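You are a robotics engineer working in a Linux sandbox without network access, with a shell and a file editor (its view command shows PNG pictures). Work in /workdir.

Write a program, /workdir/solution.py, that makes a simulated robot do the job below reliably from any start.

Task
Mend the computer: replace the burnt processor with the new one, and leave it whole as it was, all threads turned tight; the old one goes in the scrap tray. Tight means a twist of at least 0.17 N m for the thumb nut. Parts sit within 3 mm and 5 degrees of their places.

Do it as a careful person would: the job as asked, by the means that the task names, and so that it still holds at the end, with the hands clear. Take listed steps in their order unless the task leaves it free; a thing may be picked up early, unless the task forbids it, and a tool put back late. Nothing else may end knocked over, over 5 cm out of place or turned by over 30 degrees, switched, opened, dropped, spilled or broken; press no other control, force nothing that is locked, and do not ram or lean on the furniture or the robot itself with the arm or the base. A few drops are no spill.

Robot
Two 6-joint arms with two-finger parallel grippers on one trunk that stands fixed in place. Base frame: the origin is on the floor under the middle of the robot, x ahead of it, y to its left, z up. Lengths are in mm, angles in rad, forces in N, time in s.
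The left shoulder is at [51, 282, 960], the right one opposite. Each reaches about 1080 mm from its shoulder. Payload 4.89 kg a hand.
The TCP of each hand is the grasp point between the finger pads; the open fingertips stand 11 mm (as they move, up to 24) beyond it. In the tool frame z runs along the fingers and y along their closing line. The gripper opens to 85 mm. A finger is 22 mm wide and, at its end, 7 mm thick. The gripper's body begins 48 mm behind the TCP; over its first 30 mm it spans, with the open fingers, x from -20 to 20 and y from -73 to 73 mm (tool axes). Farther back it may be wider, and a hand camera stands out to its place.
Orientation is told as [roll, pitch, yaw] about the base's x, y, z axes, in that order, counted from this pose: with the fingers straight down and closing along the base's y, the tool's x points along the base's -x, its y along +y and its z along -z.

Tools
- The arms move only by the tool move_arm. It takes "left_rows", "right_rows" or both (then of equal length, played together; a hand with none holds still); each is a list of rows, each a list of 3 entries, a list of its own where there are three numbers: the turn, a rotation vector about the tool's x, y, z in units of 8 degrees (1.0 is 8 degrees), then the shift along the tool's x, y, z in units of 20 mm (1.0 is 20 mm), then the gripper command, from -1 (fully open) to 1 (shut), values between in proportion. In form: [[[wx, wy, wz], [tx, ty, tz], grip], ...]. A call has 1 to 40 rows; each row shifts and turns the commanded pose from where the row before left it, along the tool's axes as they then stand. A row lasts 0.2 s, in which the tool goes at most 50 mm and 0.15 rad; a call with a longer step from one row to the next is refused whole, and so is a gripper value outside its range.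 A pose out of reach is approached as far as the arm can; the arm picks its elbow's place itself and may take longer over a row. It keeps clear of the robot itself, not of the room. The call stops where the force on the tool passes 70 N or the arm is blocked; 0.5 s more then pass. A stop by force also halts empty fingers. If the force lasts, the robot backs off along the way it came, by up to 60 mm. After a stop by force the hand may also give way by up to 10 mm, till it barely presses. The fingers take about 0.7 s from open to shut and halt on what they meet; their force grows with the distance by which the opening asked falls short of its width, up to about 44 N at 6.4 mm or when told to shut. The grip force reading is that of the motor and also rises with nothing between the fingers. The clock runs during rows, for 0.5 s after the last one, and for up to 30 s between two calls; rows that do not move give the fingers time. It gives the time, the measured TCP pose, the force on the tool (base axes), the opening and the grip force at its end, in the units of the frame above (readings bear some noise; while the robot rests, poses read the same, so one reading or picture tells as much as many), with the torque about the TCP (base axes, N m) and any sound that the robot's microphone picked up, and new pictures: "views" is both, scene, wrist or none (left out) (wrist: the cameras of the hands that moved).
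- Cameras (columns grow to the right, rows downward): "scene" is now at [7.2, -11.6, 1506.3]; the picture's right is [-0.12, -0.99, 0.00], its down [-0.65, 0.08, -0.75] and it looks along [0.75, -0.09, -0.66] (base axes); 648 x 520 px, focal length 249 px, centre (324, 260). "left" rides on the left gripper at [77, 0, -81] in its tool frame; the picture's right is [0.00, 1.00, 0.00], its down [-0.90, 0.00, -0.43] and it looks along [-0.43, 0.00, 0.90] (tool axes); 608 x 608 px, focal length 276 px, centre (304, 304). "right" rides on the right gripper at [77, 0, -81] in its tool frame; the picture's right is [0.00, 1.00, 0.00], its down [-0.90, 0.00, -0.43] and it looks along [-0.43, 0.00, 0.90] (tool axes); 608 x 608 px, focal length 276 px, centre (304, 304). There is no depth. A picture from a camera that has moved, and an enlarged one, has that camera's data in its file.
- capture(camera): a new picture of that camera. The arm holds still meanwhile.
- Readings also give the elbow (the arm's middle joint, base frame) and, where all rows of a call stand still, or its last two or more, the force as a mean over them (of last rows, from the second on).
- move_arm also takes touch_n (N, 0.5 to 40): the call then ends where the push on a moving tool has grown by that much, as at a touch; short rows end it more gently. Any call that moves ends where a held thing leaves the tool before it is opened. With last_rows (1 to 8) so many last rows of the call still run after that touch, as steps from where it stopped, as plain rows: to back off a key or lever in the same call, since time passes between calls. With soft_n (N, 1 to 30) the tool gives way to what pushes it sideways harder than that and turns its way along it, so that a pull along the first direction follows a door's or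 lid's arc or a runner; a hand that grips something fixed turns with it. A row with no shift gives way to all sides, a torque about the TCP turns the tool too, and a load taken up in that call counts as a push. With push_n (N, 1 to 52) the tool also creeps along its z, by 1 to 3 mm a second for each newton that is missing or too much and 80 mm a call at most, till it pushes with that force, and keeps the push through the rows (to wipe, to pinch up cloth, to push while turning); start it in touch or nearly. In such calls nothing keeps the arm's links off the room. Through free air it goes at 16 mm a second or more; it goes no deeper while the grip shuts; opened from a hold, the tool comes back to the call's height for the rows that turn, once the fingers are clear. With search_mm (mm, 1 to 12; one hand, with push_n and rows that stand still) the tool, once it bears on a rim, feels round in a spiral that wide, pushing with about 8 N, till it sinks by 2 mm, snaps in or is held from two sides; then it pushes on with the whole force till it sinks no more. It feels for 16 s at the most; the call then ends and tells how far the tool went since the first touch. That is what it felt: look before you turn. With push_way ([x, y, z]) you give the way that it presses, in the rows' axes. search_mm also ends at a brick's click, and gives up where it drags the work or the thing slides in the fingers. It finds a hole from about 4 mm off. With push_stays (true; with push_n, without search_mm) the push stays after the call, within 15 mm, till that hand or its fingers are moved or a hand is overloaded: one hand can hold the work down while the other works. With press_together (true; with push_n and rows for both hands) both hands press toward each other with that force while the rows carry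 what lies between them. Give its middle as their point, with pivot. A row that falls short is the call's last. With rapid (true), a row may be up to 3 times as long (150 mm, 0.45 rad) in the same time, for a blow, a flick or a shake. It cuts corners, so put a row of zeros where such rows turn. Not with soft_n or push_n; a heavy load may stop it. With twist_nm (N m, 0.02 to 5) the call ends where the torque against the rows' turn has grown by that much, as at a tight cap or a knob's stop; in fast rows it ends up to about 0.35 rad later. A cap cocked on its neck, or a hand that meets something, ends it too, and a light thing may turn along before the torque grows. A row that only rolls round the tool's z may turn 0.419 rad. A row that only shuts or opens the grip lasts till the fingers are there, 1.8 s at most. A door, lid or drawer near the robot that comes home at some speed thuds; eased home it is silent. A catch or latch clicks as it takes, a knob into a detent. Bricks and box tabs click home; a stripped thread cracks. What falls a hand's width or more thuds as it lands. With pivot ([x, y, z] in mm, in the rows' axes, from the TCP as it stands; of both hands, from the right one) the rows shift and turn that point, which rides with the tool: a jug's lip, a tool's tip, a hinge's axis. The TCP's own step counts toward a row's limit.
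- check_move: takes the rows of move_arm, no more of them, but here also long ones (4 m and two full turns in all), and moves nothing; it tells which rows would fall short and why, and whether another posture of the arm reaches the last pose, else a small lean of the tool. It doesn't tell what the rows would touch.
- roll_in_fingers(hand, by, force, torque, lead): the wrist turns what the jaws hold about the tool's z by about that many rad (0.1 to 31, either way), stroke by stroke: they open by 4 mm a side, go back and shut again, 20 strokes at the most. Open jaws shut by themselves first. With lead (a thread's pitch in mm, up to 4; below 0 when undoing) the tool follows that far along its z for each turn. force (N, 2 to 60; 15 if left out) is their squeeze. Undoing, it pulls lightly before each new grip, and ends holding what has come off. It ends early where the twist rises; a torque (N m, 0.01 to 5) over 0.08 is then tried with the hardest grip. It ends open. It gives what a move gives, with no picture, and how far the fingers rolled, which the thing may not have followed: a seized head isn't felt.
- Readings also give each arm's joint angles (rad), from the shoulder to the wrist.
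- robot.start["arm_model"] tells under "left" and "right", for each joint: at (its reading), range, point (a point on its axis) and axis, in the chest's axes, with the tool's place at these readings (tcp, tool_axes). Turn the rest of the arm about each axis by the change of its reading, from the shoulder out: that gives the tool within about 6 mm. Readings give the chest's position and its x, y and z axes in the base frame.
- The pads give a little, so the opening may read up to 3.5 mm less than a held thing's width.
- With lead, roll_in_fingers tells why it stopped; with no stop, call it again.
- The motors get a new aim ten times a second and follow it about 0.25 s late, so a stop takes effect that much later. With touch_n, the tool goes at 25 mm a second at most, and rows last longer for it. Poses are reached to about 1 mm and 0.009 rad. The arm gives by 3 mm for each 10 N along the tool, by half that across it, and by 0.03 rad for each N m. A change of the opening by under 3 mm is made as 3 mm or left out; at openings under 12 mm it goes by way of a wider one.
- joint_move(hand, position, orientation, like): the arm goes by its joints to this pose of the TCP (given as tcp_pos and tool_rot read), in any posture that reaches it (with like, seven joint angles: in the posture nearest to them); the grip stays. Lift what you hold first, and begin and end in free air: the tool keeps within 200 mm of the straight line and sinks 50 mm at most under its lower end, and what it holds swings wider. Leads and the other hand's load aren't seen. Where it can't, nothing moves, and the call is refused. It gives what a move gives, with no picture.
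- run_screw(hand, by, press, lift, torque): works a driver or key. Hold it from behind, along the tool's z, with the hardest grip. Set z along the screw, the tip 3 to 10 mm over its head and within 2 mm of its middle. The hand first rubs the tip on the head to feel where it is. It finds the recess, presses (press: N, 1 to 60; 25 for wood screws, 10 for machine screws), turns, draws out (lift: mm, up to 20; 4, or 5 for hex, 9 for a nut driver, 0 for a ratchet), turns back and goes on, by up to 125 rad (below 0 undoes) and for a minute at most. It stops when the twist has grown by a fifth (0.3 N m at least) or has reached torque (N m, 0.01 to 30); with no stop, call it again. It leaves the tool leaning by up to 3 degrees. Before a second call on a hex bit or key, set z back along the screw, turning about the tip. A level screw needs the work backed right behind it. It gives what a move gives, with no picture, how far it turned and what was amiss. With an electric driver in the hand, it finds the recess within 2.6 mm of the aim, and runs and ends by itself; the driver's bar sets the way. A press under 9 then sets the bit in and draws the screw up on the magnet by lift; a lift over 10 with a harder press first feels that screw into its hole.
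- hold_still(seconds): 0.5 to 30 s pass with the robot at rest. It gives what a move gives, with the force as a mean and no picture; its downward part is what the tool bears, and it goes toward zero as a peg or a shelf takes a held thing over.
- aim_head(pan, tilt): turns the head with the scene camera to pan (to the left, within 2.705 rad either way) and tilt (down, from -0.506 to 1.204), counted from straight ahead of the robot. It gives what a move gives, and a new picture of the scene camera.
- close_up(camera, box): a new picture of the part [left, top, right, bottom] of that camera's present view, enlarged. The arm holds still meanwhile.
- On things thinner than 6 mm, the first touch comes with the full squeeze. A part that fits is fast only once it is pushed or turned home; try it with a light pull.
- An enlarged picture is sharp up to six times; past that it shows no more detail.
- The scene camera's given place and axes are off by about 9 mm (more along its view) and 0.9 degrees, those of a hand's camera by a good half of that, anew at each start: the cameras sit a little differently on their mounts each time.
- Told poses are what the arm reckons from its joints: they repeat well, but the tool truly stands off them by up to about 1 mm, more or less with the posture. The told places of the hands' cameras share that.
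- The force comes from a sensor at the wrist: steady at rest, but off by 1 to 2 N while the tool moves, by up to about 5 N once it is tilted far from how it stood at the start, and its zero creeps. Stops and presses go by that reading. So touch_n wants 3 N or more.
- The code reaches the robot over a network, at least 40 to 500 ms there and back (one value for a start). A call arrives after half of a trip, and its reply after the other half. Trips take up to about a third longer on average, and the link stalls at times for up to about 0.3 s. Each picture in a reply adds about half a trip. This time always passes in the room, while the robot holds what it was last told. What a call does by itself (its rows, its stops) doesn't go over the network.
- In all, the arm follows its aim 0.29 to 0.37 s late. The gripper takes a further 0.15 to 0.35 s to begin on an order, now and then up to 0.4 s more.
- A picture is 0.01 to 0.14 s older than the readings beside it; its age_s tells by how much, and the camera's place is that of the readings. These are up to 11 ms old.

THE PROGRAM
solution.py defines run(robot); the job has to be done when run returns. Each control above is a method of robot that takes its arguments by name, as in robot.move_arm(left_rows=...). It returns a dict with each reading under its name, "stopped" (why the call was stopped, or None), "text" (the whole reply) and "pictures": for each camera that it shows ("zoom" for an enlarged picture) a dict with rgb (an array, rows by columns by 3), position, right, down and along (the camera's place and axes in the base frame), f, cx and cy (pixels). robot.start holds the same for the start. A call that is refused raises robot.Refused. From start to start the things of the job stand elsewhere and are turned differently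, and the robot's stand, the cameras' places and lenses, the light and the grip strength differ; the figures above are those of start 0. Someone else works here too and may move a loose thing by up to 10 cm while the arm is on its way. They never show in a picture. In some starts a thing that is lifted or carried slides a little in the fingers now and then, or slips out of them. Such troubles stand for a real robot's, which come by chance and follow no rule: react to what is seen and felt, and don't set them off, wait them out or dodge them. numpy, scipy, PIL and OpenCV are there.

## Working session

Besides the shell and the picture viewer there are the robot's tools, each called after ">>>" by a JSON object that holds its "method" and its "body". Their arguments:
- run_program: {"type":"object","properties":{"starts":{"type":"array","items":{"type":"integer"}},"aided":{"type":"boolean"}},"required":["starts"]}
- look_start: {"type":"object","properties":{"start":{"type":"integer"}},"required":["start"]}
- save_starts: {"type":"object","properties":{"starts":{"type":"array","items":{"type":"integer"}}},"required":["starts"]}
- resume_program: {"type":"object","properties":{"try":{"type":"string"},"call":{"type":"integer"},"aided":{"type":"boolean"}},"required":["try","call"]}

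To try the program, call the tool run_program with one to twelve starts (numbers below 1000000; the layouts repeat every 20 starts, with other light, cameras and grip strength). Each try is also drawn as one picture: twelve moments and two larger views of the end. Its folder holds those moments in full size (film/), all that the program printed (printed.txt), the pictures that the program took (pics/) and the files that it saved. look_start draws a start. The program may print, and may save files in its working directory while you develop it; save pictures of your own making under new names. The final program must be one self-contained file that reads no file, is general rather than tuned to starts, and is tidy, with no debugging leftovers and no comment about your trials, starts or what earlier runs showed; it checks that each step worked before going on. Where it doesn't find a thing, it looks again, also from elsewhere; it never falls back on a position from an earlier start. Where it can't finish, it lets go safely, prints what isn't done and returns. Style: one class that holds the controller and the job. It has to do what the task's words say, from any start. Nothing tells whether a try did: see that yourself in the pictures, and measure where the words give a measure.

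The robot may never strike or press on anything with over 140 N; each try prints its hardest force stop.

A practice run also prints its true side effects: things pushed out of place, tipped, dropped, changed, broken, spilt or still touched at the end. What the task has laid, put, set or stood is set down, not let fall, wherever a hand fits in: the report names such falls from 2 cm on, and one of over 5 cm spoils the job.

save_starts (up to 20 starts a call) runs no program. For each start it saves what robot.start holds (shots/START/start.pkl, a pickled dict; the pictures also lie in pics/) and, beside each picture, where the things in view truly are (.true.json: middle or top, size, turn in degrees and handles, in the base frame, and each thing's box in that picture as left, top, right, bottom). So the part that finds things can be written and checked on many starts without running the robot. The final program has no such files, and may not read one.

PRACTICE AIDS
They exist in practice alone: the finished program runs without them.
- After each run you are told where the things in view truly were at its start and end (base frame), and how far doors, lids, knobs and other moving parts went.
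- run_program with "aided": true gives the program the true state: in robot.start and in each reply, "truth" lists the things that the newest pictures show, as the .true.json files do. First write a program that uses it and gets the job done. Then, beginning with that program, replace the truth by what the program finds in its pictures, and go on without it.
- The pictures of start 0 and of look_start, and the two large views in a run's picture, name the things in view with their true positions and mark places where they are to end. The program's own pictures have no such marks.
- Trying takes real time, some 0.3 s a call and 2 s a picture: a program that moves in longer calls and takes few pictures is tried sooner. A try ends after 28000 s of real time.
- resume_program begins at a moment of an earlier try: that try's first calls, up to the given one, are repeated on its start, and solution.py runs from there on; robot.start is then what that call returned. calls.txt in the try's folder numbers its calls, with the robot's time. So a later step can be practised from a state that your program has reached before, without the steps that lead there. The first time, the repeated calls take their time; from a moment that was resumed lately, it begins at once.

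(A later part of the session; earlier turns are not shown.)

```bash
cd /workdir; cut -c1-120 runs/013_start5/printed.txt
```

```text
block [905.3, 250.4, 776.8] [0.0, -0.1, 0.4] o 51.2 gf 0.1 
 37 [905.4, 250.4, 776.9] [0.1, -0.1, 0.2] o 40.0 gf 18.2 
 0 [905.2, 250.4, 793.1] [0.5, -0.2, -0.7] o 40.0 gf 31.5 
down [800.2, 270.8, 771.3] [0.1, -0.3, 0.4] o 40.0 gf 31.4 stopped in row 11 (left hand): the force on the tool changed 
open [800.2, 270.8, 771.3] [0.0, 0.1, 0.0] o 49.5 gf 0.1 
   T [800.0, 270.0, 752.0] -90.0 0 [749.0, 755.0]
tip -0.8 [801.2, 269.8, 772.6] [0.2, -0.1, -0.2] o 49.5 gf 0.0 
  ask 37.0 [801.3, 269.7, 774.1] [-0.5, 0.2, 4.3] o 36.8 gf 0.5 
  up [801.0, 269.8, 780.8] [0.0, -0.1, -0.5] o 36.8 gf 0.1 
   T [801.0, 270.0, 752.0] -90.0 0 [749.0, 755.0]
tip 0.0 [802.5, 270.0, 772.5] [-0.1, -0.2, 0.0] o 50.0 gf 0.1 
  ask 37.0 [802.6, 269.9, 774.0] [-0.9, -0.1, 3.8] o 36.8 gf 0.0 
  up [802.0, 270.0, 780.1] [0.1, 0.0, -0.6] o 36.8 gf 0.1 
   T [802.0, 270.0, 752.0] -90.0 0 [749.0, 755.0]
tip 0.7 [803.1, 270.2, 773.1] [0.3, -0.2, -0.2] o 50.0 gf 0.0 
  ask 37.0 [802.8, 270.0, 774.1] [0.3, -0.4, 2.6] o 36.8 gf 0.0 
  up [802.7, 270.0, 780.6] [0.0, 0.0, -0.4] o 36.8 gf 0.1 
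   T [803.0, 270.0, 752.0] -90.0 0 [749.0, 755.0]
tip -0.8 [804.1, 270.1, 771.8] [0.0, 0.1, 0.1] o 50.0 gf 0.0 
  ask 37.0 [804.5, 270.0, 773.8] [-0.9, 0.1, 3.8] o 37.2 gf 1.4 
  shut [804.4, 270.1, 774.6] [-1.6, -0.2, 5.6] o 32.8 gf 32.6 
  up [804.4, 270.4, 780.3] [-0.2, -0.3, -1.0] o 32.8 gf 32.3 
   T [805.0, 271.0, 752.0] -90.0 0 [749.0, 755.0]
tip 0.0 [805.5, 270.6, 773.2] [-0.1, -0.4, 0.3] o 50.0 gf 0.1 
  ask 37.0 [805.6, 270.5, 773.9] [0.6, -0.1, 1.9] o 36.8 gf 0.5 
  shut [805.7, 270.7, 774.9] [0.1, -2.0, 4.5] o 32.8 gf 31.5 
  up [805.4, 270.8, 780.7] [0.1, -0.4, -0.8] o 32.8 gf 31.5 
   T [806.0, 271.0, 752.0] -90.0 0 [749.0, 755.0]
tip -0.8 [807.5, 270.7, 772.0] [-0.3, 0.2, 0.3] o 50.0 gf 0.0 
  ask 35.0 [807.7, 270.6, 774.2] [0.0, -0.2, 3.3] o 35.5 gf 0.1 
  up [806.9, 270.7, 781.1] [-0.1, -0.1, -0.3] o 35.5 gf 0.2 
   T [807.0, 271.0, 752.0] -90.0 0 [749.0, 755.0]
tip 0.7 [807.8, 271.1, 773.5] [0.3, 0.0, 0.5] o 50.8 gf 0.1 
  ask 38.5 [807.8, 271.1, 773.7] [0.1, -0.5, 0.5] o 38.8 gf 0.1 
  up [807.5, 271.1, 781.1] [0.1, -0.1, -0.4] o 38.8 gf 0.0 
   T [807.0, 271.0, 752.0] -90.0 0 [749.0, 755.0]
tip -2.0 [808.0, 271.3, 770.6] [0.4, 0.0, 0.1] o 49.5 gf 0.0 
  ask 0.0 [808.4, 271.5, 771.4] [-0.2, 0.0, 0.2] o 40.0 gf 33.0 
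  up [808.1, 271.3, 780.8] [0.4, 0.1, -0.8] o 40.0 gf 33.1 
  shut [808.2, 271.3, 780.8] [0.1, 0.3, -0.8] o 40.0 gf 33.4 
  moved [807.7, 271.2, 783.6] [0.1, -0.3, -0.5] o 40.0 gf 32.9 
  down [808.2, 271.3, 771.5] [0.2, 0.0, 0.4] o 40.0 gf 33.0 stopped in row 7 (left hand): the force on the tool changed 
```

```bash
cd /workdir && sed -n 1,420p dev/main.py
```

```text
"""Replace the burnt processor of the computer that lies on the blue work mat.

Poses are 4x4 matrices in the mat's frame: the origin is in its middle, z points up from its
top, lengths are in mm. A part's frame lies in the middle of its underside. A hand's frame is
its tool frame turned so that z points up, and y along the closing line, when the fingers hang.
"""
from itertools import product
from types import SimpleNamespace

import cv2
import numpy as np
from numpy.lib.stride_tricks import sliding_window_view
from numpy.linalg import inv, norm
from scipy.ndimage import gaussian_filter1d
from scipy.optimize import least_squares
from scipy.spatial.transform import Rotation


def frame(place=(0, 0, 0), turn=(0, 0, 0)):
    pose = np.eye(4)
    pose[:3, :3] = Rotation.from_rotvec(turn).as_matrix()
    pose[:3, 3] = place
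    return pose


def flat(place=(0, 0, 0), yaw=0.0):
    return frame(place, (0, 0, yaw))


def raised(pose, height):
    return frame((0, 0, height)) @ pose


def carried(pose, points):
    return np.asarray(points, float) @ pose[:3, :3].T + pose[:3, 3]


def twist_of(pose):
    return np.r_[pose[:3, 3], Rotation.from_matrix(pose[:3, :3]).as_rotvec()]


def lean_of(pose):
    """The rotation vector that tips the vertical onto the pose's z axis."""
    axis = np.cross((0, 0, 1), pose[:3, 2])
    return axis / max(norm(axis), 1e-9) * np.arctan2(norm(axis), pose[2, 2])


def yaw_of(pose):
    upright = frame(turn=-lean_of(pose)) @ pose
    return np.arctan2(upright[1, 0], upright[0, 0])


def wrapped(angle, period=2 * np.pi):
    return (angle + period / 2) % period - period / 2


def edge(normal, offset, ends, z, side=0.0):
    """Points of a straight edge as rows of x, y, z, outward normal and height of the wall below."""
    nx, ny = normal
    along = np.linspace(*ends, max(2, int(min(abs(ends[1] - ends[0]) / 1.5, 40))))
    return [(nx * offset + abs(ny) * s, ny * offset + abs(nx) * s, z, nx, ny, side) for s in along]


def oblong(half_x, half_y, z, side=0.0, at=(0, 0), corner=1.5):
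    points = []
    for sign in (-1, 1):
        points += edge((sign, 0), half_x + sign * at[0],
                       (at[1] - half_y + corner, at[1] + half_y - corner), z, side)
        points += edge((0, sign), half_y + sign * at[1],
                       (at[0] - half_x + corner, at[0] + half_x - corner), z, side)
    return points


def ring(radius, z, side=0.0, at=(0, 0)):
    angles = np.linspace(0, 2 * np.pi, int(10 + 3 * radius), endpoint=False)
    return [(at[0] + radius * c, at[1] + radius * s, z, c, s, side)
            for c, s in zip(np.cos(angles), np.sin(angles))]


def shape(name, size, period, edges, **details):
    return SimpleNamespace(name=name, size=np.array(size, float), period=period,
                           edges=np.array(edges, float), **details)


# The parts. size: half width, half length and height. period: the turn after which a part looks
# the same. tip: how high over its underside the fingertips grip it. level: the height of its
# underside in the computer. entry: how far over that level it begins to be guided.
STUD = 42.0
STUD_TOP = 85.0
NUT = shape('nut', (12.2, 12.2, 15), 0, ring(12.29, 15, 10) + ring(3.24, 15),
            tip=4.5, level=74.8, entry=10.5)
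BAR = shape('bar', (8, 52, 6), np.pi,
            oblong(7.85, 51.7, 6, 5) + ring(3.7, 6, at=(0, STUD)) + ring(3.7, 6, at=(0, -STUD)),
            tip=1.6, level=68.8, entry=16.5)
FAN = shape('fan', (25, 25, 12), np.pi / 2,
            oblong(25, 25, 12, 12) + ring(23.7, 12) + ring(9.05, 11.7)
            + sum((ring(2.1, 12, at=at) for at in product((-20.6, 20.6), repeat=2)), []),
            tip=5.8, level=55.6, entry=5.0)
COOLER = shape('cooler', (28, 50, 38.2), np.pi,
               sum((ring(7.5, 38.2, at=(0, s * STUD)) + ring(3.85, 38.2, at=(0, s * STUD))
                    + edge((s, 0), 27, (-19, 19), 30.6) + edge((0, s), 27, (-19, 19), 30.6)
                    for s in (-1, 1)), []),
               tip=10.5, level=30.0, entry=55.0)
CHIP = shape('chip', (20, 20, 6.1), np.pi / 2, oblong(20, 20, 2.7, 2.7) + oblong(16.4, 16.4, 6.1),
             tip=-1.2, level=24.0, entry=4.0)
TRAY = shape('tray', (42.5, 50, 22), np.pi,
             oblong(42.5, 50, 22, corner=13) + oblong(39.5, 47, 22, corner=10))
SOCKET = shape('socket', (25, 48, 27.5), np.pi,
               sum((edge((0, s), 25.1, (-24, 24), 27.2) + edge((s, 0), 25.1, (13, 24), 27.2)
                    + edge((s, 0), 25.1, (-24, -13), 27.2) + ring(5.85, 30, at=(0, s * STUD))
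                    for s in (-1, 1)), []))
BOARD = shape('board', (120, 105, 16), 2 * np.pi,
              oblong(95, 95, 6.4, at=(25, -10)) + oblong(85, 85, 16.4, at=(25, -10))
              + oblong(13, 14, 18.4, at=(68, -4)) + ring(10, 19.4, at=(69, -44)))

# What stands up from the mainboard, whose frame lies under the socket: middle, half size, top.
BOARD_BLOCKS = (((25, -10), (95, 95), 17), ((25, -78), (76, 11), 47), ((100, 5), (11, 70), 48),
                ((-12, 66), (29, 5), 30), ((72, 49), (5, 16), 30),
                ((0, STUD), (4, 4), STUD_TOP), ((0, -STUD), (4, 4), STUD_TOP))
MAT = np.array([155.0, 270.0])    # half size of the blue field
GRID = 50                         # spacing of the lines printed on it
TRAY_FLOOR = 4.0
PITCH = 1.0                       # of the studs' thread
TIGHT = 0.17                      # N m that the task asks of a nut
TWIST = 0.28                      # N m that it is given
TRIES = 8

SIDES = {'left': 1, 'right': -1}
TOOL_AXES = np.array([-1, 1, -1])    # signs that take a hand's axes to its tool's
WRIST_RANGE = 2.8
ALL_AXES, LEVEL_AXES = range(6), (0, 1, 5)


class Job:
    """The controller of both arms, and the repair done with it."""

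    def __init__(self, robot):
        self.robot = robot
        self.state = robot.start
        self.hand = 'right'
        self.aim = {hand: self.told(hand) for hand in SIDES}
        self.opening = dict.fromkeys(SIDES, 85.0)
        self.base = {hand: np.eye(4) for hand in SIDES}
        self.mount = {hand: inv(self.aim[hand]) @ self.view_of(robot.start['pictures'][hand]).pose
                      for hand in SIDES}
        self.load, self.hold = None, None
        self.overviews, self.stands = [], []
        self.things = [SimpleNamespace(name=name, kind=kind, pose=None, view=None, home=None)
                       for name, kind in (('mainboard', BOARD), ('scrap tray', TRAY),
                                          ('new processor', CHIP), ('burnt processor', CHIP),
                                          ('cooler', COOLER), ('fan', FAN), ('clamp bar', BAR),
                                          ('first nut', NUT), ('second nut', NUT))]
        (self.board, self.tray, self.new, self.burnt, self.cooler, self.fan, self.bar,
         *self.nuts) = self.things
        self.seat = np.eye(4)

    # ---------------------------------------------------------------- moving

    def told(self, hand):
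        """The hand's pose in the base frame, as its arm reckons it."""
        turn = Rotation.from_euler('xyz', self.state[hand + '_tool_rot']).as_rotvec()
        return frame(self.state[hand + '_tcp_pos'], turn)

    def where(self):
        return self.base[self.hand] @ self.told(self.hand)

    def aimed(self):
        return self.base[self.hand] @ self.aim[self.hand]

    def posture(self, hand, pose):
        """The mm of reach left at a pose, and how far the last joint is from its middle."""
        told = inv(self.base[hand]) @ pose
        wrist = carried(told, (0, 0, 242)) - (60, 420 * SIDES[hand], 960)
        heading = (np.arctan2(wrist[1], wrist[0])
                   + SIDES[hand] * np.arcsin(133.3 / max(norm(wrist[:2]), 134)))
        across = np.array([-np.sin(heading), np.cos(heading), 0])
        outward = np.cross(across, told[:3, 2])
        stretch = wrist - across * (wrist @ across) - 99.7 * outward / norm(outward)
        return 817 - norm(stretch), wrapped(yaw_of(told) - heading)

    def spare(self, hand, pose):
        """How well a hand reaches a pose and the air over it, in mm; below zero it does not."""
        reach, winding = self.posture(hand, raised(pose, 45))
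        return min(reach - 2, 400 * (WRIST_RANGE + 0.1 - abs(winding)))

    def wound(self, hand, pose, winding):
        return pose @ flat(yaw=winding - self.posture(hand, pose)[1])

    def row(self, step=np.zeros(6)):
        shift, turn = step[:3] * TOOL_AXES / 20, step[3:] * TOOL_AXES / np.radians(8)
        return [turn.tolist(), shift.tolist(), 1 - 2 * self.opening[self.hand] / 85]

    def play(self, rows, **limits):
        """Run rows; gives why they were stopped, or ''. Notes a load that has left the fingers."""
        self.state = self.robot.move_arm(**{self.hand + '_rows': rows}, **limits)
        stop = self.state['stopped'] or ('out of reach' * ('out of reach' in self.state['text']))
        if self.load and ('left the tool' in stop or self.gap() < 2 * self.load.kind.size[0] - 6):
            print('The', self.load.name, 'has slipped out of the fingers.')
            self.let_go()
        return stop

    def follow(self, path, **limits):
        hand = self.hand
        path = [inv(self.base[hand]) @ pose for pose in path]
        for first in range(0, len(path), 40):
            poses = [self.aim[hand]] + path[first:first + 40]
            stop = self.play([self.row(twist_of(inv(a) @ b)) for a, b in zip(poses, poses[1:])],
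                             **limits)
            self.aim[hand] = self.told(hand) if stop else poses[-1]
            if "row's line" in stop:
                way = (poses[-1] - poses[0])[:3, 3]
                share = (self.told(hand) - poses[0])[:3, 3] @ way / (way @ way)
                self.aim[hand] = frame(share * way) @ poses[0]
            if stop:
                return stop
        return ''

    def between(self, start, goal, step):
        """Poses on the straight way, with the wrist turning the way that its range allows."""
        turn = yaw_of(goal) - yaw_of(start)
        winding = self.posture(self.hand, goal)[1] - self.posture(self.hand, start)[1]
        turn = winding + wrapped(turn - winding)
        shift, tipping = (goal - start)[:3, 3], lean_of(goal) - lean_of(start)
        count = int(max(norm(shift) / step, np.hypot(turn, norm(tipping)) / 0.14)) + 1
        return [frame(start[:3, 3] + share * shift, lean_of(start) + share * tipping)
                @ flat(yaw=yaw_of(start) + share * turn) for share in np.linspace(0, 1, count + 1)]

    def line(self, goal, step=30, **limits):
        return self.follow(self.between(self.aimed(), goal, step)[1:], **limits)

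    def settle(self, goal):
        """Come down to a pose in free air, taking out the arm's standing error on the way."""
        for height in (4, 0):
            self.aim[self.hand] = self.told(self.hand)
            self.line(raised(goal, height), 6)

    def lower(self, goal, force=4.0):
        """Go gently down till the goal or a touch; gives the height left."""
        for _ in range(2):
            before = self.where()[2, 3]
            stop = self.line(goal, 2.5, touch_n=force)
            left = self.where()[2, 3] - goal[2, 3]
            if not stop or left < 5 or before - self.where()[2, 3] < 2:
                break
        return left

    def roll(self, angle, **limits):
        count = int(abs(angle) / 0.4) + 1
        start = self.aim[self.hand]
        stop = self.play([self.row(np.r_[np.zeros(5), angle / count])] * count, **limits)
        self.aim[self.hand] = self.told(self.hand) if stop else start @ flat(yaw=angle)
        return stop

    def wind(self, winding, **limits):
        return self.roll(winding - self.posture(self.hand, self.aimed())[1], **limits)

    def fingers(self, opening):
        self.opening[self.hand] = min(opening, 85.0)
        self.play([self.row()])

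    def gap(self):
        return self.state[self.hand + '_opening']

    @staticmethod
    def fingertips(opening):
        """How far the fingertips stand beyond the TCP."""
        return np.interp(opening, (0, 24, 40, 56, 70, 85), (24.7, 24.5, 23.4, 20.4, 16.7, 11.1))

    def hand_points(self, opening):
        """Points on the underside of the fingers, the gripper's body and the camera."""
        half, tip = opening / 2, -self.fingertips(opening)
        quarter = ((11, half, tip), (11, half + 7, tip), (11, half + 13, tip + 20),
                   (18, half + 30, tip + 45), (30, 73, 48), (30, 36, 48), (30, 0, 48))
        return np.array([(sx * x, sy * y, z) for x, y, z in quarter for sx in (-1, 1) for sy in (-1, 1)]
                        + [(x, y, 58) for x in (-60, -97) for y in (-20, 20)])

    @staticmethod
    def underside(kind):
        return np.array(list(product(*(np.linspace(-h, h, 2 + int(h / 12)) for h in kind.size[:2]), [0])))

    def distances(self, points, but=None):
        """For each obstacle and point: the level distance between them, and the height over it."""
        boxes = [(flat((0, 0, 0)), (0, 0), 0)] + [(pose, (20, 20), 9) for pose in self.stands]
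        for thing in self.things:
            if thing.pose is None or thing is but or thing is self.load:
                continue
            if thing is self.board:
                boxes += [(thing.pose @ flat((*at, 0)), half, top) for at, half, top in BOARD_BLOCKS]
            else:
                top = carried(thing.pose, self.underside(thing.kind))[:, 2].max() + thing.kind.size[2]
                boxes.append((flat(thing.pose[:3, 3], yaw_of(thing.pose)), thing.kind.size[:2], top))
        level = [norm(np.maximum(abs(carried(inv(pose), points)[..., :2]) - half, 0), axis=-1)
                 for pose, half, _ in boxes]
        return np.array(level), np.array([points[..., 2] - top for _, _, top in boxes])

    def room(self, points, but):
        return np.maximum(*self.distances(points, but)).min()

    def lift_needed(self, poses, floor):
        """How much higher each pose has to be for the hand and its load to pass over everything."""
        points = self.hand_points(self.gap())
        if self.load:
            points = np.r_[points, carried(self.hold, self.underside(self.load.kind))]
        points = np.array([carried(pose, points) for pose in poses])
        level, over = self.distances(points)
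        lack = np.where(level < 20, 12 - over, 0).max((0, 2))
        return np.maximum(np.maximum(lack, floor - points[..., 2].min(1)), 0)

    def travel(self, goal):
        """Rise, pass over what lies between and come down to the goal; gives whether it got there."""
        load = self.load
        path = self.between(self.aimed(), goal, 28)
        far = norm((goal - path[0])[:2, 3]) > 60
        own = np.array([pose[2, 3] for pose in path])
        heights = own + self.lift_needed(path, 45 if far else 0)
        heights = np.minimum(np.maximum.accumulate(heights), np.maximum.accumulate(heights[::-1])[::-1])
        index = np.arange(len(path))
        heights = (heights - 22 * abs(index[:, None] - index)).max(1)
        path = [raised(pose, lift) for pose, lift in zip(path, heights - own)]
        stop = heights[0] - own[0] > 1 and self.line(path[0], 20)
        stop = stop or self.follow(path[1:])
        if not stop and heights[-1] - own[-1] > 1:
            stop = self.line(goal, 5, touch_n=6)
        self.aim[self.hand] = self.told(self.hand)
        return not stop and self.load is load

    def withdraw(self):
        self.travel(self.base[self.hand] @ flat((540, 430 * SIDES[self.hand], 1030)))

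    def use(self, hand):
        if hand != self.hand:
            self.withdraw()
            self.hand = hand

    # ---------------------------------------------------------------- seeing

    @staticmethod
    def view_of(picture):
        axes = np.column_stack([picture[key] for key in ('right', 'down', 'along')])
        return SimpleNamespace(rgb=np.asarray(picture['rgb'], np.float32), f=picture['f'],
                               centre=np.array([picture['cx'], picture['cy']], float),
                               pose=frame(picture['position'], Rotation.from_matrix(axes).as_rotvec()))

    def capture(self):
        view = self.view_of(self.robot.capture(camera=self.hand)['pictures'][self.hand])
        view.pose = self.where() @ self.mount[self.hand]
        return view

    def close_up(self, kind, pose, margin):
        """An enlarged picture, by the hand in use, of the place where a part should be."""
        lens = self.view_of(self.robot.start['pictures'][self.hand])
        lens.pose = self.where() @ self.mount[self.hand]
        corners = list(product(*((-h - margin, h + margin) for h in kind.size[:2]), kind.size[2:]))
        spots = self.pixels(lens, carried(pose, corners))
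        width = min(lens.rgb.shape[:2])
        side = int(np.clip(np.ptp(spots, axis=0).max(), width / 6, width))
        left, top = np.clip((spots.min(0) + spots.max(0) - side) / 2, 0, width - side).astype(int).tolist()
        reply = self.robot.close_up(camera=self.hand, box=[left, top, left + side, top + side])
        view = self.view_of(reply['pictures']['zoom'])
        view.pose = lens.pose
        return view

    @staticmethod
    def pixels(view, points):
        local = (points - view.pose[:3, 3]) @ view.pose[:3, :3]
        return view.centre + view.f * local[..., :2] / np.maximum(local[..., 2:], 1.0)

    @staticmethod
    def on_plane(view, pixels, z):
        rays = np.c_[(pixels - view.centre) / view.f, np.ones(len(pixels))] @ view.pose[:3, :3].T
        return view.pose[:3, 3] + rays * (z - view.pose[2, 3]) / np.minimum(rays[:, 2:], -1e-3)

    @staticmethod
    def sample(view, pixels):
        where = (pixels.reshape(len(pixels), -1, 2) - 0.5).astype(np.float32)
        values = cv2.remap(view.rgb, where, None, cv2.INTER_LINEAR, borderMode=cv2.BORDER_REPLICATE)
        return values.reshape(pixels.shape[:-1] + (3,))

    @staticmethod
    def is_blue(rgb):
        red, green, blue = np.moveaxis(rgb, -1, 0)
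        return (blue - red > 0.2 * blue) & (blue > 1.1 * green) & (blue > 50)

    @staticmethod
    def peaks(profiles, steps):
        """Where along each profile it is highest, between its samples, and how high it is there."""
        inner = profiles[:, 1:-1]
        summits = np.where((inner >= profiles[:, :-2]) & (inner > profiles[:, 2:]), inner, 0)
        index, rows = summits.argmax(1), np.arange(len(profiles))
        before, top, after = (profiles[rows, index + k] for k in range(3))
        shift = np.clip(0.5 * (before - after) / (before - 2 * top + after - 1e-9), -1, 1)
        return steps[index + 1] + shift * (steps[1] - steps[0]), summits[rows, index]

    def tint(self, view, pose, points):
        return np.median(self.sample(view, self.pixels(view, carried(pose, points))), axis=0) + 1

    @staticmethod
    def outline(view, kind, pose):
        """The points of the edges that the camera sees, and their directions, in the part's frame."""
        points, normals, walls = kind.edges[:, :3], kind.edges[:, 3:5], kind.edges[:, 5]
        to_eye = carried(inv(pose), view.pose[:3, 3]) - points
        wall_seen = walls * (to_eye[:, :2] * normals).sum(1) / np.maximum(to_eye[:, 2], 1)
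        feet, tops = wall_seen > 0, (wall_seen <= 0) | (wall_seen > 1.2)
        ways = np.c_[-normals[:, 1], normals[:, 0], 0 * walls]
        return (np.r_[points[tops], (points - np.outer(walls, (0, 0, 1)))[feet]],
                np.r_[ways[tops], ways[feet]])

    def match(self, view, kind, variants, span, cell):
        """Slide each pose variant over a level square. Gives (score, pose) pairs, best first."""
        eye, top = view.pose[:3, 3], np.median(kind.edges[:, 2])
        plane = np.median([pose[2, 3] for pose in variants]) + top
        drawings = []
        for pose in variants:
            points, ways = self.outline(view, kind, pose)
            some = slice(None, None, 1 + len(points) // 160)
            ends = (self.on_plane(view, self.pixels(view, carried(pose, p[some])), plane)[:, :2]
                    for p in (points, points + ways))
            drawings.append(tuple(ends))
        steps = int(span / cell)
        drawn = np.concatenate([points for points, _ in drawings])
```

```bash
cd /workdir && sed -n 420,830p dev/main.py
```

```text
        drawn = np.concatenate([points for points, _ in drawings])
        corner = drawn.min(0) - (steps + 1) * cell
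        count = ((drawn.max(0) - corner) / cell).astype(int) + steps + 3
        x, y = corner[:, None, None] + np.indices(count) * cell
        blur = 0.4 * cell * view.f / (eye[2] - plane)
        smooth = SimpleNamespace(rgb=cv2.GaussianBlur(view.rgb, (0, 0), blur))
        image = self.sample(smooth, self.pixels(view, np.dstack([x, y, 0 * x + plane])))
        dx, dy = (cv2.Sobel(image, -1, *order) / 8 for order in ((0, 1), (1, 0)))
        xx, yy, xy = (cv2.GaussianBlur((a * b).sum(2), (0, 0), 0.8)
                      for a, b in ((dx, dx), (dy, dy), (dx, dy)))
        angles = np.arange(16, dtype=np.float32)[:, None, None] * np.float32(np.pi / 8)
        fits = ((yy - xx) * np.cos(angles) - 2 * xy * np.sin(angles)) / (xx + yy + 80)
        windows = sliding_window_view(fits, (2 * steps + 1,) * 2, axis=(1, 2))
        found = []
        for pose, (points, ahead) in zip(variants, drawings):
            row, column = np.round((points - corner) / cell).astype(int).T - steps
            way = np.round(np.arctan2(*(ahead - points).T[::-1]) * 16 / np.pi).astype(int) % 16
            scores = windows[way, row, column].mean(0)
            shift = (np.array(np.unravel_index(scores.argmax(), scores.shape)) - steps) * cell
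            shift *= (eye[2] - pose[2, 3] - top) / (eye[2] - plane)
            found.append((scores.max(), frame((*shift, 0)) @ pose))
        return sorted(found, key=lambda pair: -pair[0])

    def trace(self, view, kind, pose, reach):
        """Look for each edge point up to reach mm across its edge."""
        points, ways = self.outline(view, kind, pose)
        spots = self.pixels(view, carried(pose, points))
        along = self.pixels(view, carried(pose, points + ways)) - spots
        along /= norm(along, axis=1, keepdims=True) + 1e-9
        across = along[:, ::-1] * (1, -1)
        scale = view.f / norm(carried(pose, points).mean(0) - view.pose[:3, 3])
        sharpness = max(1.0, 0.16 * scale)
        steps = np.arange(-1, 1.001, 0.5 / (reach * scale + 3)) * (reach * scale + 3)
        strip = (spots[:, None, None] + across[:, None, None] * steps[:, None, None]
                 + along[:, None, None] * np.linspace(-0.6, 0.6, 5)[:, None] * scale)
        slope = gaussian_filter1d(self.sample(view, strip).mean(2), 2 * sharpness, 1, order=1)
        contrast = norm(slope, axis=2) * 5 * sharpness
        nearness = np.exp(-0.5 * (steps / (reach * scale)) ** 2)
        offset, strength = self.peaks(np.sqrt(contrast) * nearness, steps)
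        inside = ((spots > 6) & (spots < np.array(view.rgb.shape[1::-1]) - 6)).all(1)
        good = inside & (strength ** 2 > 12)
        return SimpleNamespace(view=view, points=points[good], across=across[good] / scale,
                               spots=(spots + across * offset[:, None])[good],
                               tried=max(inside.sum(), 0.6 * len(points)))

    def misses(self, trace, pose):
        spots = self.pixels(trace.view, carried(pose, trace.points))
        return ((spots - trace.spots) * trace.across).sum(1)

    def fit(self, views, kind, pose, free=(0, 1, 5), reaches=(2.0, 1.0, 0.6)):
        """Adjust the free axes of the pose (x, y, z and the turns about them) to the edges seen.

        Gives the pose and, for the worst view, the share of the edges that lie where it says.
        """
        free = [axis for axis in free if axis != 5 or kind.period]
        units = np.array([1, 1, 1, 0.02, 0.02, 0.02])

        def moved(values):
            change = np.zeros(6)
            change[free] = values
            return pose @ frame(*np.split(change * units, 2))

        def errors(values):
            trial = moved(values)
            return np.concatenate([self.misses(trace, trial) for trace in traces] + [0.02 * values])

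        for reach in reaches:
            traces = [self.trace(view, kind, pose, reach) for view in views]
            pose = moved(least_squares(errors, np.zeros(len(free)), loss='cauchy',
                                       f_scale=reach / 4, max_nfev=15).x)
        return pose, min((abs(self.misses(t, pose)) < 0.35).sum() / t.tried for t in traces)

    def refine(self, views, kind, pose, levels):
        """Fit a pose freely; then lay it flat, and on one of the levels, where it nearly is so."""
        pose, support = self.fit(views, kind, pose, ALL_AXES)
        heights = carried(pose, self.underside(kind))[:, 2]
        if np.ptp(heights) < 2.0:
            pose, support = self.fit(views, kind, flat(pose[:3, 3], yaw_of(pose)), (0, 1, 2, 5), (1.0, 0.6))
            for level in levels:
                if abs(pose[2, 3] - level) < (1.0 if len(views) > 1 else 2.0):
                    return self.fit(views, kind, raised(pose, level - pose[2, 3]), reaches=(1.0, 0.6))
        return pose, support

    def yellow_corner(self, view, pose, points):
        """After how many quarter turns of the pose these points are the most yellow, and how clearly."""
        tints = np.array([self.tint(view, pose @ flat(yaw=k * np.pi / 2), points) for k in range(4)])
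        yellowness = (tints[:, :2].min(1) - tints[:, 2]) / tints.max(1)
        return int(yellowness.argmax()), np.diff(np.sort(yellowness))[-1]

    def has_colours(self, thing, view, pose):
        kind = thing.kind
        if kind is CHIP:
            red, green, _ = self.tint(view, pose, np.array(oblong(18.3, 18.3, 3, corner=8))[:, :3])
            return (green > red) == (thing is self.new)
        if kind is FAN:
            hub, frame_ = (self.tint(view, pose, np.array(ring(r, 12))[:, :3]) for r in (5, 24.3))
            return hub.sum() > 1.15 * frame_.sum()
        places = {'bar': oblong(4, 28, 6), 'cooler': ring(5.7, 38.2, at=(0, STUD)) + ring(5.7, 38.2, at=(0, -STUD)),
                  'tray': oblong(41, 48.5, 22, corner=12), 'nut': ring(8, 15)}
        if kind.name not in places:
            return True
        red, green, blue = tint = self.tint(view, pose, np.array(places[kind.name])[:, :3])
        return {'bar': red > 1.1 * green, 'cooler': red > 1.05 * blue, 'tray': green > 1.08 * blue,
                'nut': np.ptp(tint) < 0.5 * tint.max()}[kind.name]

    def is_other(self, thing, pose):
        return any(other is not thing and other.kind is thing.kind and other.pose is not None
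                   and norm((other.pose - pose)[:3, 3] * (1, 1, 0.3)) < 8 for other in self.things)

    def candidates(self, thing, view, guess, heights, span, cell):
        """Likely poses round a guess, at any turn and at these heights, as (score, pose) pairs."""
        kind = thing.kind
        count = max(1, int(kind.period * norm(kind.size[:2]) / (2.2 * cell))) | 1
        yaws = yaw_of(guess) + kind.period * (np.arange(count) - count // 2) / count
        variants = [flat((*guess[:2, 3], z), yaw) for z in heights for yaw in yaws]
        return [(score, pose) for score, pose in self.match(view, kind, variants, span, cell)[:4]
                if score > 0.3 and not self.is_other(thing, pose)]

    def recognise(self, thing, view, guess):
        """The pose of the thing near the guess in a close view, or None."""
        kind = thing.kind
        levels = (0, getattr(kind, 'level', 0))
        anywhere = [0] if kind in (BOARD, SOCKET) else np.arange(-7, STUD_TOP + 10, 12)
        best, best_support = None, 0.55
        for heights in ([guess[2, 3]], anywhere):
            for _, pose in self.candidates(thing, view, guess, heights, 14, 1.2 if kind is BOARD else 0.7):
                pose = self.fit([view], kind, pose, (0, 1, 2, 5), (2.0, 1.2))[0]
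                pose, support = self.refine([view], kind, pose, levels)
                if support > best_support and self.has_colours(thing, view, pose):
                    best, best_support = pose, support
                if best_support > 0.75:
                    return best
        return best

    def vantage(self, point, distance, yaw):
        """Bring a hand camera to look down on a point, its wrist turned about as asked."""
        options = []
        for hand in [self.hand] if self.load else SIDES:
            toward = carried(self.base[hand], (60, 420 * SIDES[hand], 0))[:2] - point[:2]
            axis = np.array([-toward[1], toward[0], 0]) / norm(toward)
            poses = [frame(point, lean * axis) @ flat(yaw=yaw + turn) @ flat((77 - 0.15 * distance, 0, distance - 81))
                     for lean in (0, 0.2, 0.4, 0.6) for turn in np.arange(-3, 5) * np.pi / 4]
            for pose, lift in zip(poses, self.lift_needed(poses, 70)):
                pose = raised(pose, lift)
                reach, winding = self.posture(hand, pose)
                rolling = abs(winding - self.posture(hand, self.base[hand] @ self.aim[hand])[1])
                if reach > 5 and abs(winding) < WRIST_RANGE - 0.3:
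                    options.append((60 * norm(lean_of(pose)) + 12 * abs(np.sin(yaw_of(pose) - yaw))
                                    + 3 * rolling + 8 * (hand != self.hand) - 0.3 * min(reach, 70), hand, pose))
        if not options:
            return False
        _, hand, pose = min(options, key=lambda option: option[0])
        self.use(hand)
        self.travel(pose)
        return True

    def inspect(self, thing, guess, turn=np.pi / 2):
        """Look closely at where the thing should be; notes its pose and gives whether it is there."""
        kind = thing.kind
        middle = carried(guess, (25, -10, 16) if kind is BOARD else (0, 0, kind.size[2]))
        if not self.vantage(middle, 260 if kind is BOARD else 190, yaw_of(guess) + turn):
            return False
        view = self.close_up(kind, guess, 14)
        pose = self.recognise(thing, view, guess)
        if pose is None:
            return False
        if thing is self.new:
            quarters, clarity = self.yellow_corner(view, pose, [(-18.2, 18.2, 3), (-14, 14, 6), (-13, 13.5, 6)])
            if clarity < 0.06:
                return False
            pose = pose @ flat(yaw=quarters * np.pi / 2)
        if kind is CHIP and 4 < pose[2, 3] < 12 and not self.is_on_board(pose):
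            self.stands.append(pose)
        earlier, thing.view = thing.view, view
        thing.pose = pose
        if earlier is not None:
            self.confirm(thing, earlier)
        return True

    def confirm(self, thing, view):
        """Join a second view to the thing's last one; gives whether both show it at the same place."""
        kind = thing.kind
        pose, support = self.refine([thing.view, view], kind, thing.pose, (0, getattr(kind, 'level', 0)))
        if support < 0.45:
            return False
        thing.pose = pose
        return True

    def scan(self, thing, view, reference):
        """Look over a wide picture for the thing, and closely at what may be it."""
        middle = self.on_plane(view, view.centre[None] - (0, 0.35 * view.f), 0)[0]
        found = []
        for offset in product((-100, 0, 100), repeat=2):
            guess = flat(middle + (*offset, 0), yaw_of(reference))
            low = thing.kind in (BOARD, TRAY) or not self.is_on_board(guess, 60)
            for _, pose in self.candidates(thing, view, guess, (0,) if low else (0, 22, 45, 70), 54, 1.5)[:2]:
                pose, support = self.fit([view], thing.kind, pose, (0, 1, 2, 5), (2.5, 1.5))
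                if support > 0.45 and -20 < pose[2, 3] < 100 and self.has_colours(thing, view, pose):
                    found.append((support, pose))
        tried = []
        for _, pose in sorted(found, key=lambda pair: -pair[0]):
            if len(tried) < 3 and all(norm((pose - other)[:2, 3]) > 10 for other in tried):
                tried.append(pose)
                if self.inspect(thing, pose):
                    return True
        return False

    def locate(self, thing):
        """Find the thing where it was last, or else anywhere on and round the mat."""
        last = np.eye(4) if thing.pose is None else thing.pose
        if thing.pose is None:
            if any(self.scan(thing, view, last) for view in self.overviews):
                return
        elif self.inspect(thing, last):
            return
        else:
            print('The', thing.name, 'is not where it was; looking for it.')
        thing.view = None
        stations = sorted(product((-150, 0, 150), (-300, -150, 0, 150, 300)),
                          key=lambda station: norm(station - last[:2, 3]))
        for yaw in (0, np.pi / 2):
            for station in [last[:2, 3]] + stations:
                if self.vantage(np.r_[station, 0.0], 290, yaw) and self.scan(thing, self.capture(), last):
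                    return
        raise RuntimeError('the %s is nowhere to be seen' % thing.name)

    def is_on_board(self, pose, margin=0):
        return (self.board.pose is not None
                and abs(carried(inv(self.board.pose), pose[:3, 3])[:2] - (25, -10)).max() < 95 + margin)

    # ---------------------------------------------------------------- calibrating

    def blue_patches(self, view):
        """The pixels of the blue patches in a view, the largest first."""
        blue = self.is_blue(cv2.GaussianBlur(view.rgb, (0, 0), 1)).astype(np.uint8)
        _, labels, stats, _ = cv2.connectedComponentsWithStats(blue)
        return [np.argwhere(labels == label)[:, ::-1] + 0.5
                for label in 1 + np.argsort(-stats[1:, cv2.CC_STAT_AREA])[:8]]

    def as_mat(self, view, patch, tolerance):
        """The pose in the base frame of a patch that has the mat's shape, or None."""
        eye = view.pose[:3, 3]
        points = self.on_plane(view, patch, eye[2] - 750)
        middle, sides, angle = cv2.minAreaRect(points[:, :2].astype(np.float32))
        scales = 2 * MAT / np.maximum(np.sort(sides), 1)
        if abs(scales[0] / scales[1] - 1) > tolerance or not 0.7 < scales[1] < 1.4:
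            return None
        yaw = wrapped(np.radians(angle) + np.pi / 2 * (sides[0] > sides[1]), np.pi)
        return flat(eye + (np.r_[middle, eye[2] - 750] - eye) * scales[1], yaw)

    def find_mat(self):
        for pan, tilt in ((0, 0.75), (0.3, 0.65), (-0.3, 0.65), (0, 0.95), (0, 0.5)):
            wide = self.view_of(self.robot.aim_head(pan=pan, tilt=tilt)['pictures']['scene'])
            for patch in self.blue_patches(wide):
                if self.as_mat(wide, patch, 0.25) is None:
                    continue
                box = np.r_[np.maximum(patch.min(0) - 10, 0), np.minimum(patch.max(0) + 10, wide.rgb.shape[1::-1])]
                close = self.view_of(self.robot.close_up(camera='scene', box=box.astype(int).tolist())['pictures']['zoom'])
                for part in self.blue_patches(close)[:1]:
                    mat = self.as_mat(close, part, 0.1)
                    if mat is not None:
                        return mat
        raise RuntimeError('the work mat is nowhere to be seen')

    def fix_on_grid(self, view):
        """Set the view's pose by the lines printed on the mat; gives whether they were clear."""
        lines = np.array([(x, y, 1, 0) for x in range(-100, 101, GRID) for y in np.arange(-262.5, 263, 12.5) if y % GRID]
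                         + [(x, y, 0, 1) for y in range(-250, 251, GRID) for x in np.arange(-137.5, 138, 12.5) if x % GRID])
        points, normals = (np.c_[pair, np.zeros(len(lines))] for pair in (lines[:, :2], lines[:, 2:]))
        start = view.pose

        def errors(change):
            view.pose = start @ frame(change[:3], change[3:] / 200)
            misses = ((self.on_plane(view, spots, 0) - points[seen]) * normals[seen]).sum(1)
            return misses * 200 / norm(points[seen] - start[:3, 3], axis=1)

        for reach in (18, 8, 3, 2):
            steps = np.arange(-reach - 3, reach + 3.01, 0.25)
            strips = self.pixels(view, points[:, None, None] + normals[:, None, None] * steps[:, None, None]
                                 + normals[:, None, None, (1, 0, 2)] * np.arange(-5, 6)[:, None])
            colours = self.sample(view, strips)
            brightness = np.log(colours.mean(2)[..., :2].sum(-1) + 5)
            ridges = -gaussian_filter1d(brightness, 3, 1, order=2, mode='nearest')
            offsets, strength = self.peaks(ridges[:, 12:-12], steps[12:-12])
            seen = ((self.is_blue(colours).mean((1, 2)) > 0.97)
                    & ((strips > 0) & (strips < view.rgb.shape[1::-1])).all((1, 2, 3)))
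            if seen.sum() < 40:
                return False
            seen &= strength > 0.5 * np.median(strength[seen])
            spots = self.pixels(view, (points + normals * offsets[:, None])[seen])
            change = np.zeros(6)
            for scale in (reach / 3, reach / 10):
                change = least_squares(errors, change, loss='cauchy', f_scale=scale).x
            misses = errors(change)
            start = view.pose
        return np.percentile(abs(misses), 70) < 0.2

    def calibrate(self, hand):
        """Learn from the mat's grid where this arm stands and how its camera sits on the hand."""
        self.use(hand)
        side, shots = SIDES[hand], []
        nominal = self.mount[hand]

        def errors(change):
            self.base[hand] = frame(change[:3], change[3:6] / 200) @ rough
            self.mount[hand] = nominal @ frame(change[6:9], change[9:] / 200)
            misses = [twist_of(inv(camera) @ self.base[hand] @ told @ self.mount[hand]) for told, camera in shots]
            return np.r_[(np.array(misses) * (1, 1, 1, 200, 200, 200)).ravel(), change[:6] / 200, change[6:] / 40]

        self.travel(flat((-40, 150 * side, 190)))
        view = self.capture()
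        for patch in self.blue_patches(view)[:1]:
            points = self.on_plane(view, patch, 0)[:, :2] * (-1, side)
            excess = (np.percentile(points, 99.9, axis=0) - MAT) * (-1, side)
            self.base[hand] = flat((*-excess, 0)) @ self.base[hand]
        rough = self.base[hand]
        stances = ((-40, 150, 185, 0, 0), (-40, 150, 175, 1.1, 0), (-40, 150, 170, 2.2, 0),
                   (-70, 160, 150, 0, -0.45), (-40, 150, 170, -1.1, 0), (-40, 150, 165, -2.2, 0),
                   (-90, 190, 135, -1.6 * side, 0), (-60, 190, 200, 0.5, -0.4), (-20, 190, 150, 1.7, 0))
        for x, y, z, yaw, pitch in stances:
            if len(shots) >= 6:
                break
            self.travel(frame((x, y * side, z), (0, pitch, 0)) @ flat(yaw=yaw))
            view = self.capture()
            if self.fix_on_grid(view):
                shots.append((self.told(hand), view.pose))
                misses = errors(least_squares(errors, np.zeros(12), loss='soft_l1', f_scale=0.5).x)
                self.overviews.append(view)
        if len(shots) < 4 or np.percentile(abs(misses), 80) > 0.8:
            raise RuntimeError('the %s camera could not be calibrated on the mat' % hand)

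    # ---------------------------------------------------------------- handling

    def grasps(self, thing):
        """Ways to hold the thing, as (cost, hand, the hand's pose in the thing's frame)."""
        kind, pose = thing.kind, thing.pose
        propped = (self.is_seated(thing, 4) or
                   any(norm((pose - stand)[:3, 3]) < 5 for stand in self.stands))
        tip = kind.tip if propped else max(kind.tip, 0.4)
        width = 2 * kind.size[0]
        if kind is NUT:
            yaws = np.arange(8) * np.pi / 4
        elif kind.size[0] == kind.size[1] and not self.is_seated(thing, 4):
            yaws = np.arange(4) * np.pi / 2
        else:
            yaws = (np.pi / 2, -np.pi / 2)
        for yaw, tilt in product(yaws, (0, 0.15, -0.15, 0.3, -0.3, 0.45, -0.45)):
            grasp = (flat((0, 0, tip + 11 * abs(np.sin(tilt))), yaw) @ frame(turn=(0, tilt, 0))
                     @ flat((0, 0, self.fingertips(width))))
            room = self.room(carried(pose @ grasp, self.hand_points(width + 10)), thing)
            for hand in SIDES:
                spare = self.spare(hand, pose @ grasp)
                if spare > 0:
                    rolling = abs(self.posture(hand, pose @ grasp)[1]
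                                  - self.posture(hand, self.base[hand] @ self.aim[hand])[1])
                    yield (150 * abs(tilt) + 2 * rolling + 8 * (hand != self.hand)
                           - 0.5 * min(spare, 30) - 4 * min(room, 6), hand, grasp)

    def best_goal(self, hand, hold, goals):
        """Of (cost, pose) goals for a thing held so, the best that the hand reaches, or None."""
        options = []
        for cost, goal in goals:
            spare = self.spare(hand, goal @ inv(hold))
            if spare > 0:
                winding = self.posture(hand, goal @ inv(hold))[1]
                options.append((cost + 2 * abs(winding) - 0.5 * min(spare, 30), goal))
        return min(options, key=lambda option: option[0], default=None)

    def plan(self, thing, goals, square=False):
        """The hand and grasp that serve best to bring the thing to one of the goals, or None.

        A square grasp is upright and closes across the thing's width, as the computer needs it.
        """
        options = []
        for cost, hand, grasp in sorted(self.grasps(thing), key=lambda option: option[0])[:16]:
            if square and (grasp[2, 2] < 0.999 or (thing.kind is not NUT and abs(grasp[0, 1]) < 0.9)):
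                continue
            goal = self.best_goal(hand, inv(grasp), goals)
            if goal is not None:
                options.append((cost + goal[0], hand, grasp))
        return min(options, key=lambda option: option[0], default=[None])[1:] or None

    def free_places(self, thing):
        """Goals on the mat with room round them, near the computer and in reach of both arms."""
        kind, yaw = thing.kind, yaw_of(self.seat)
        margin = SimpleNamespace(size=kind.size + (14, 14 * (kind is CHIP), 0))
        poses = [flat((x, y, 0), yaw) for x in range(-130, 131, 15) for y in range(-245, 246, 15)]
        points = np.array([carried(pose, self.underside(margin)) for pose in poses])
        level, over = self.distances(points, thing)
        rooms = np.minimum((level + 0.35 * np.minimum(over, 0)).min((0, 2)),
                           (MAT - abs(points[..., :2])).min((1, 2)) + 12)
        costs = 0.12 * norm(points.mean(1) - self.seat[:3, 3], axis=1) - 3 * np.minimum(rooms, 16)
        goals = []
        for side in (-1, 1):
            order = [k for k in np.argsort(costs) if rooms[k] > 0 and poses[k][1, 3] * side > 0]
            for k in order[:12:2]:
                shared = min(self.spare(hand, raised(poses[k], 30)) for hand in SIDES)
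                goals += [(costs[k] + 5 * (shared < 10) + 20 * abs(turn), poses[k] @ flat(yaw=turn))
                          for turn in (0, np.pi / 2, -np.pi / 2, np.pi)
                          if turn in (0, np.pi) or kind.size[0] == kind.size[1]]
        return goals

    def tray_places(self):
        """Goals in the tray; the farther off it stands, the more the hand has to lean."""
        return [(100 * abs(lean) + 10 * abs(np.cos(yaw)),
                 self.tray.pose @ flat((0, 0, TRAY_FLOOR + 20 * abs(np.sin(lean))), yaw) @ frame(turn=(lean, 0, 0)))
                for yaw in np.arange(4) * np.pi / 2 for lean in np.linspace(-0.6, 0.6, 13)]

    def seat_places(self, thing):
        yaws = np.arange(8) * np.pi / 4 if thing.kind is NUT else [0]
        return [(0, self.seat @ thing.home @ flat(yaw=yaw)) for yaw in yaws]
```

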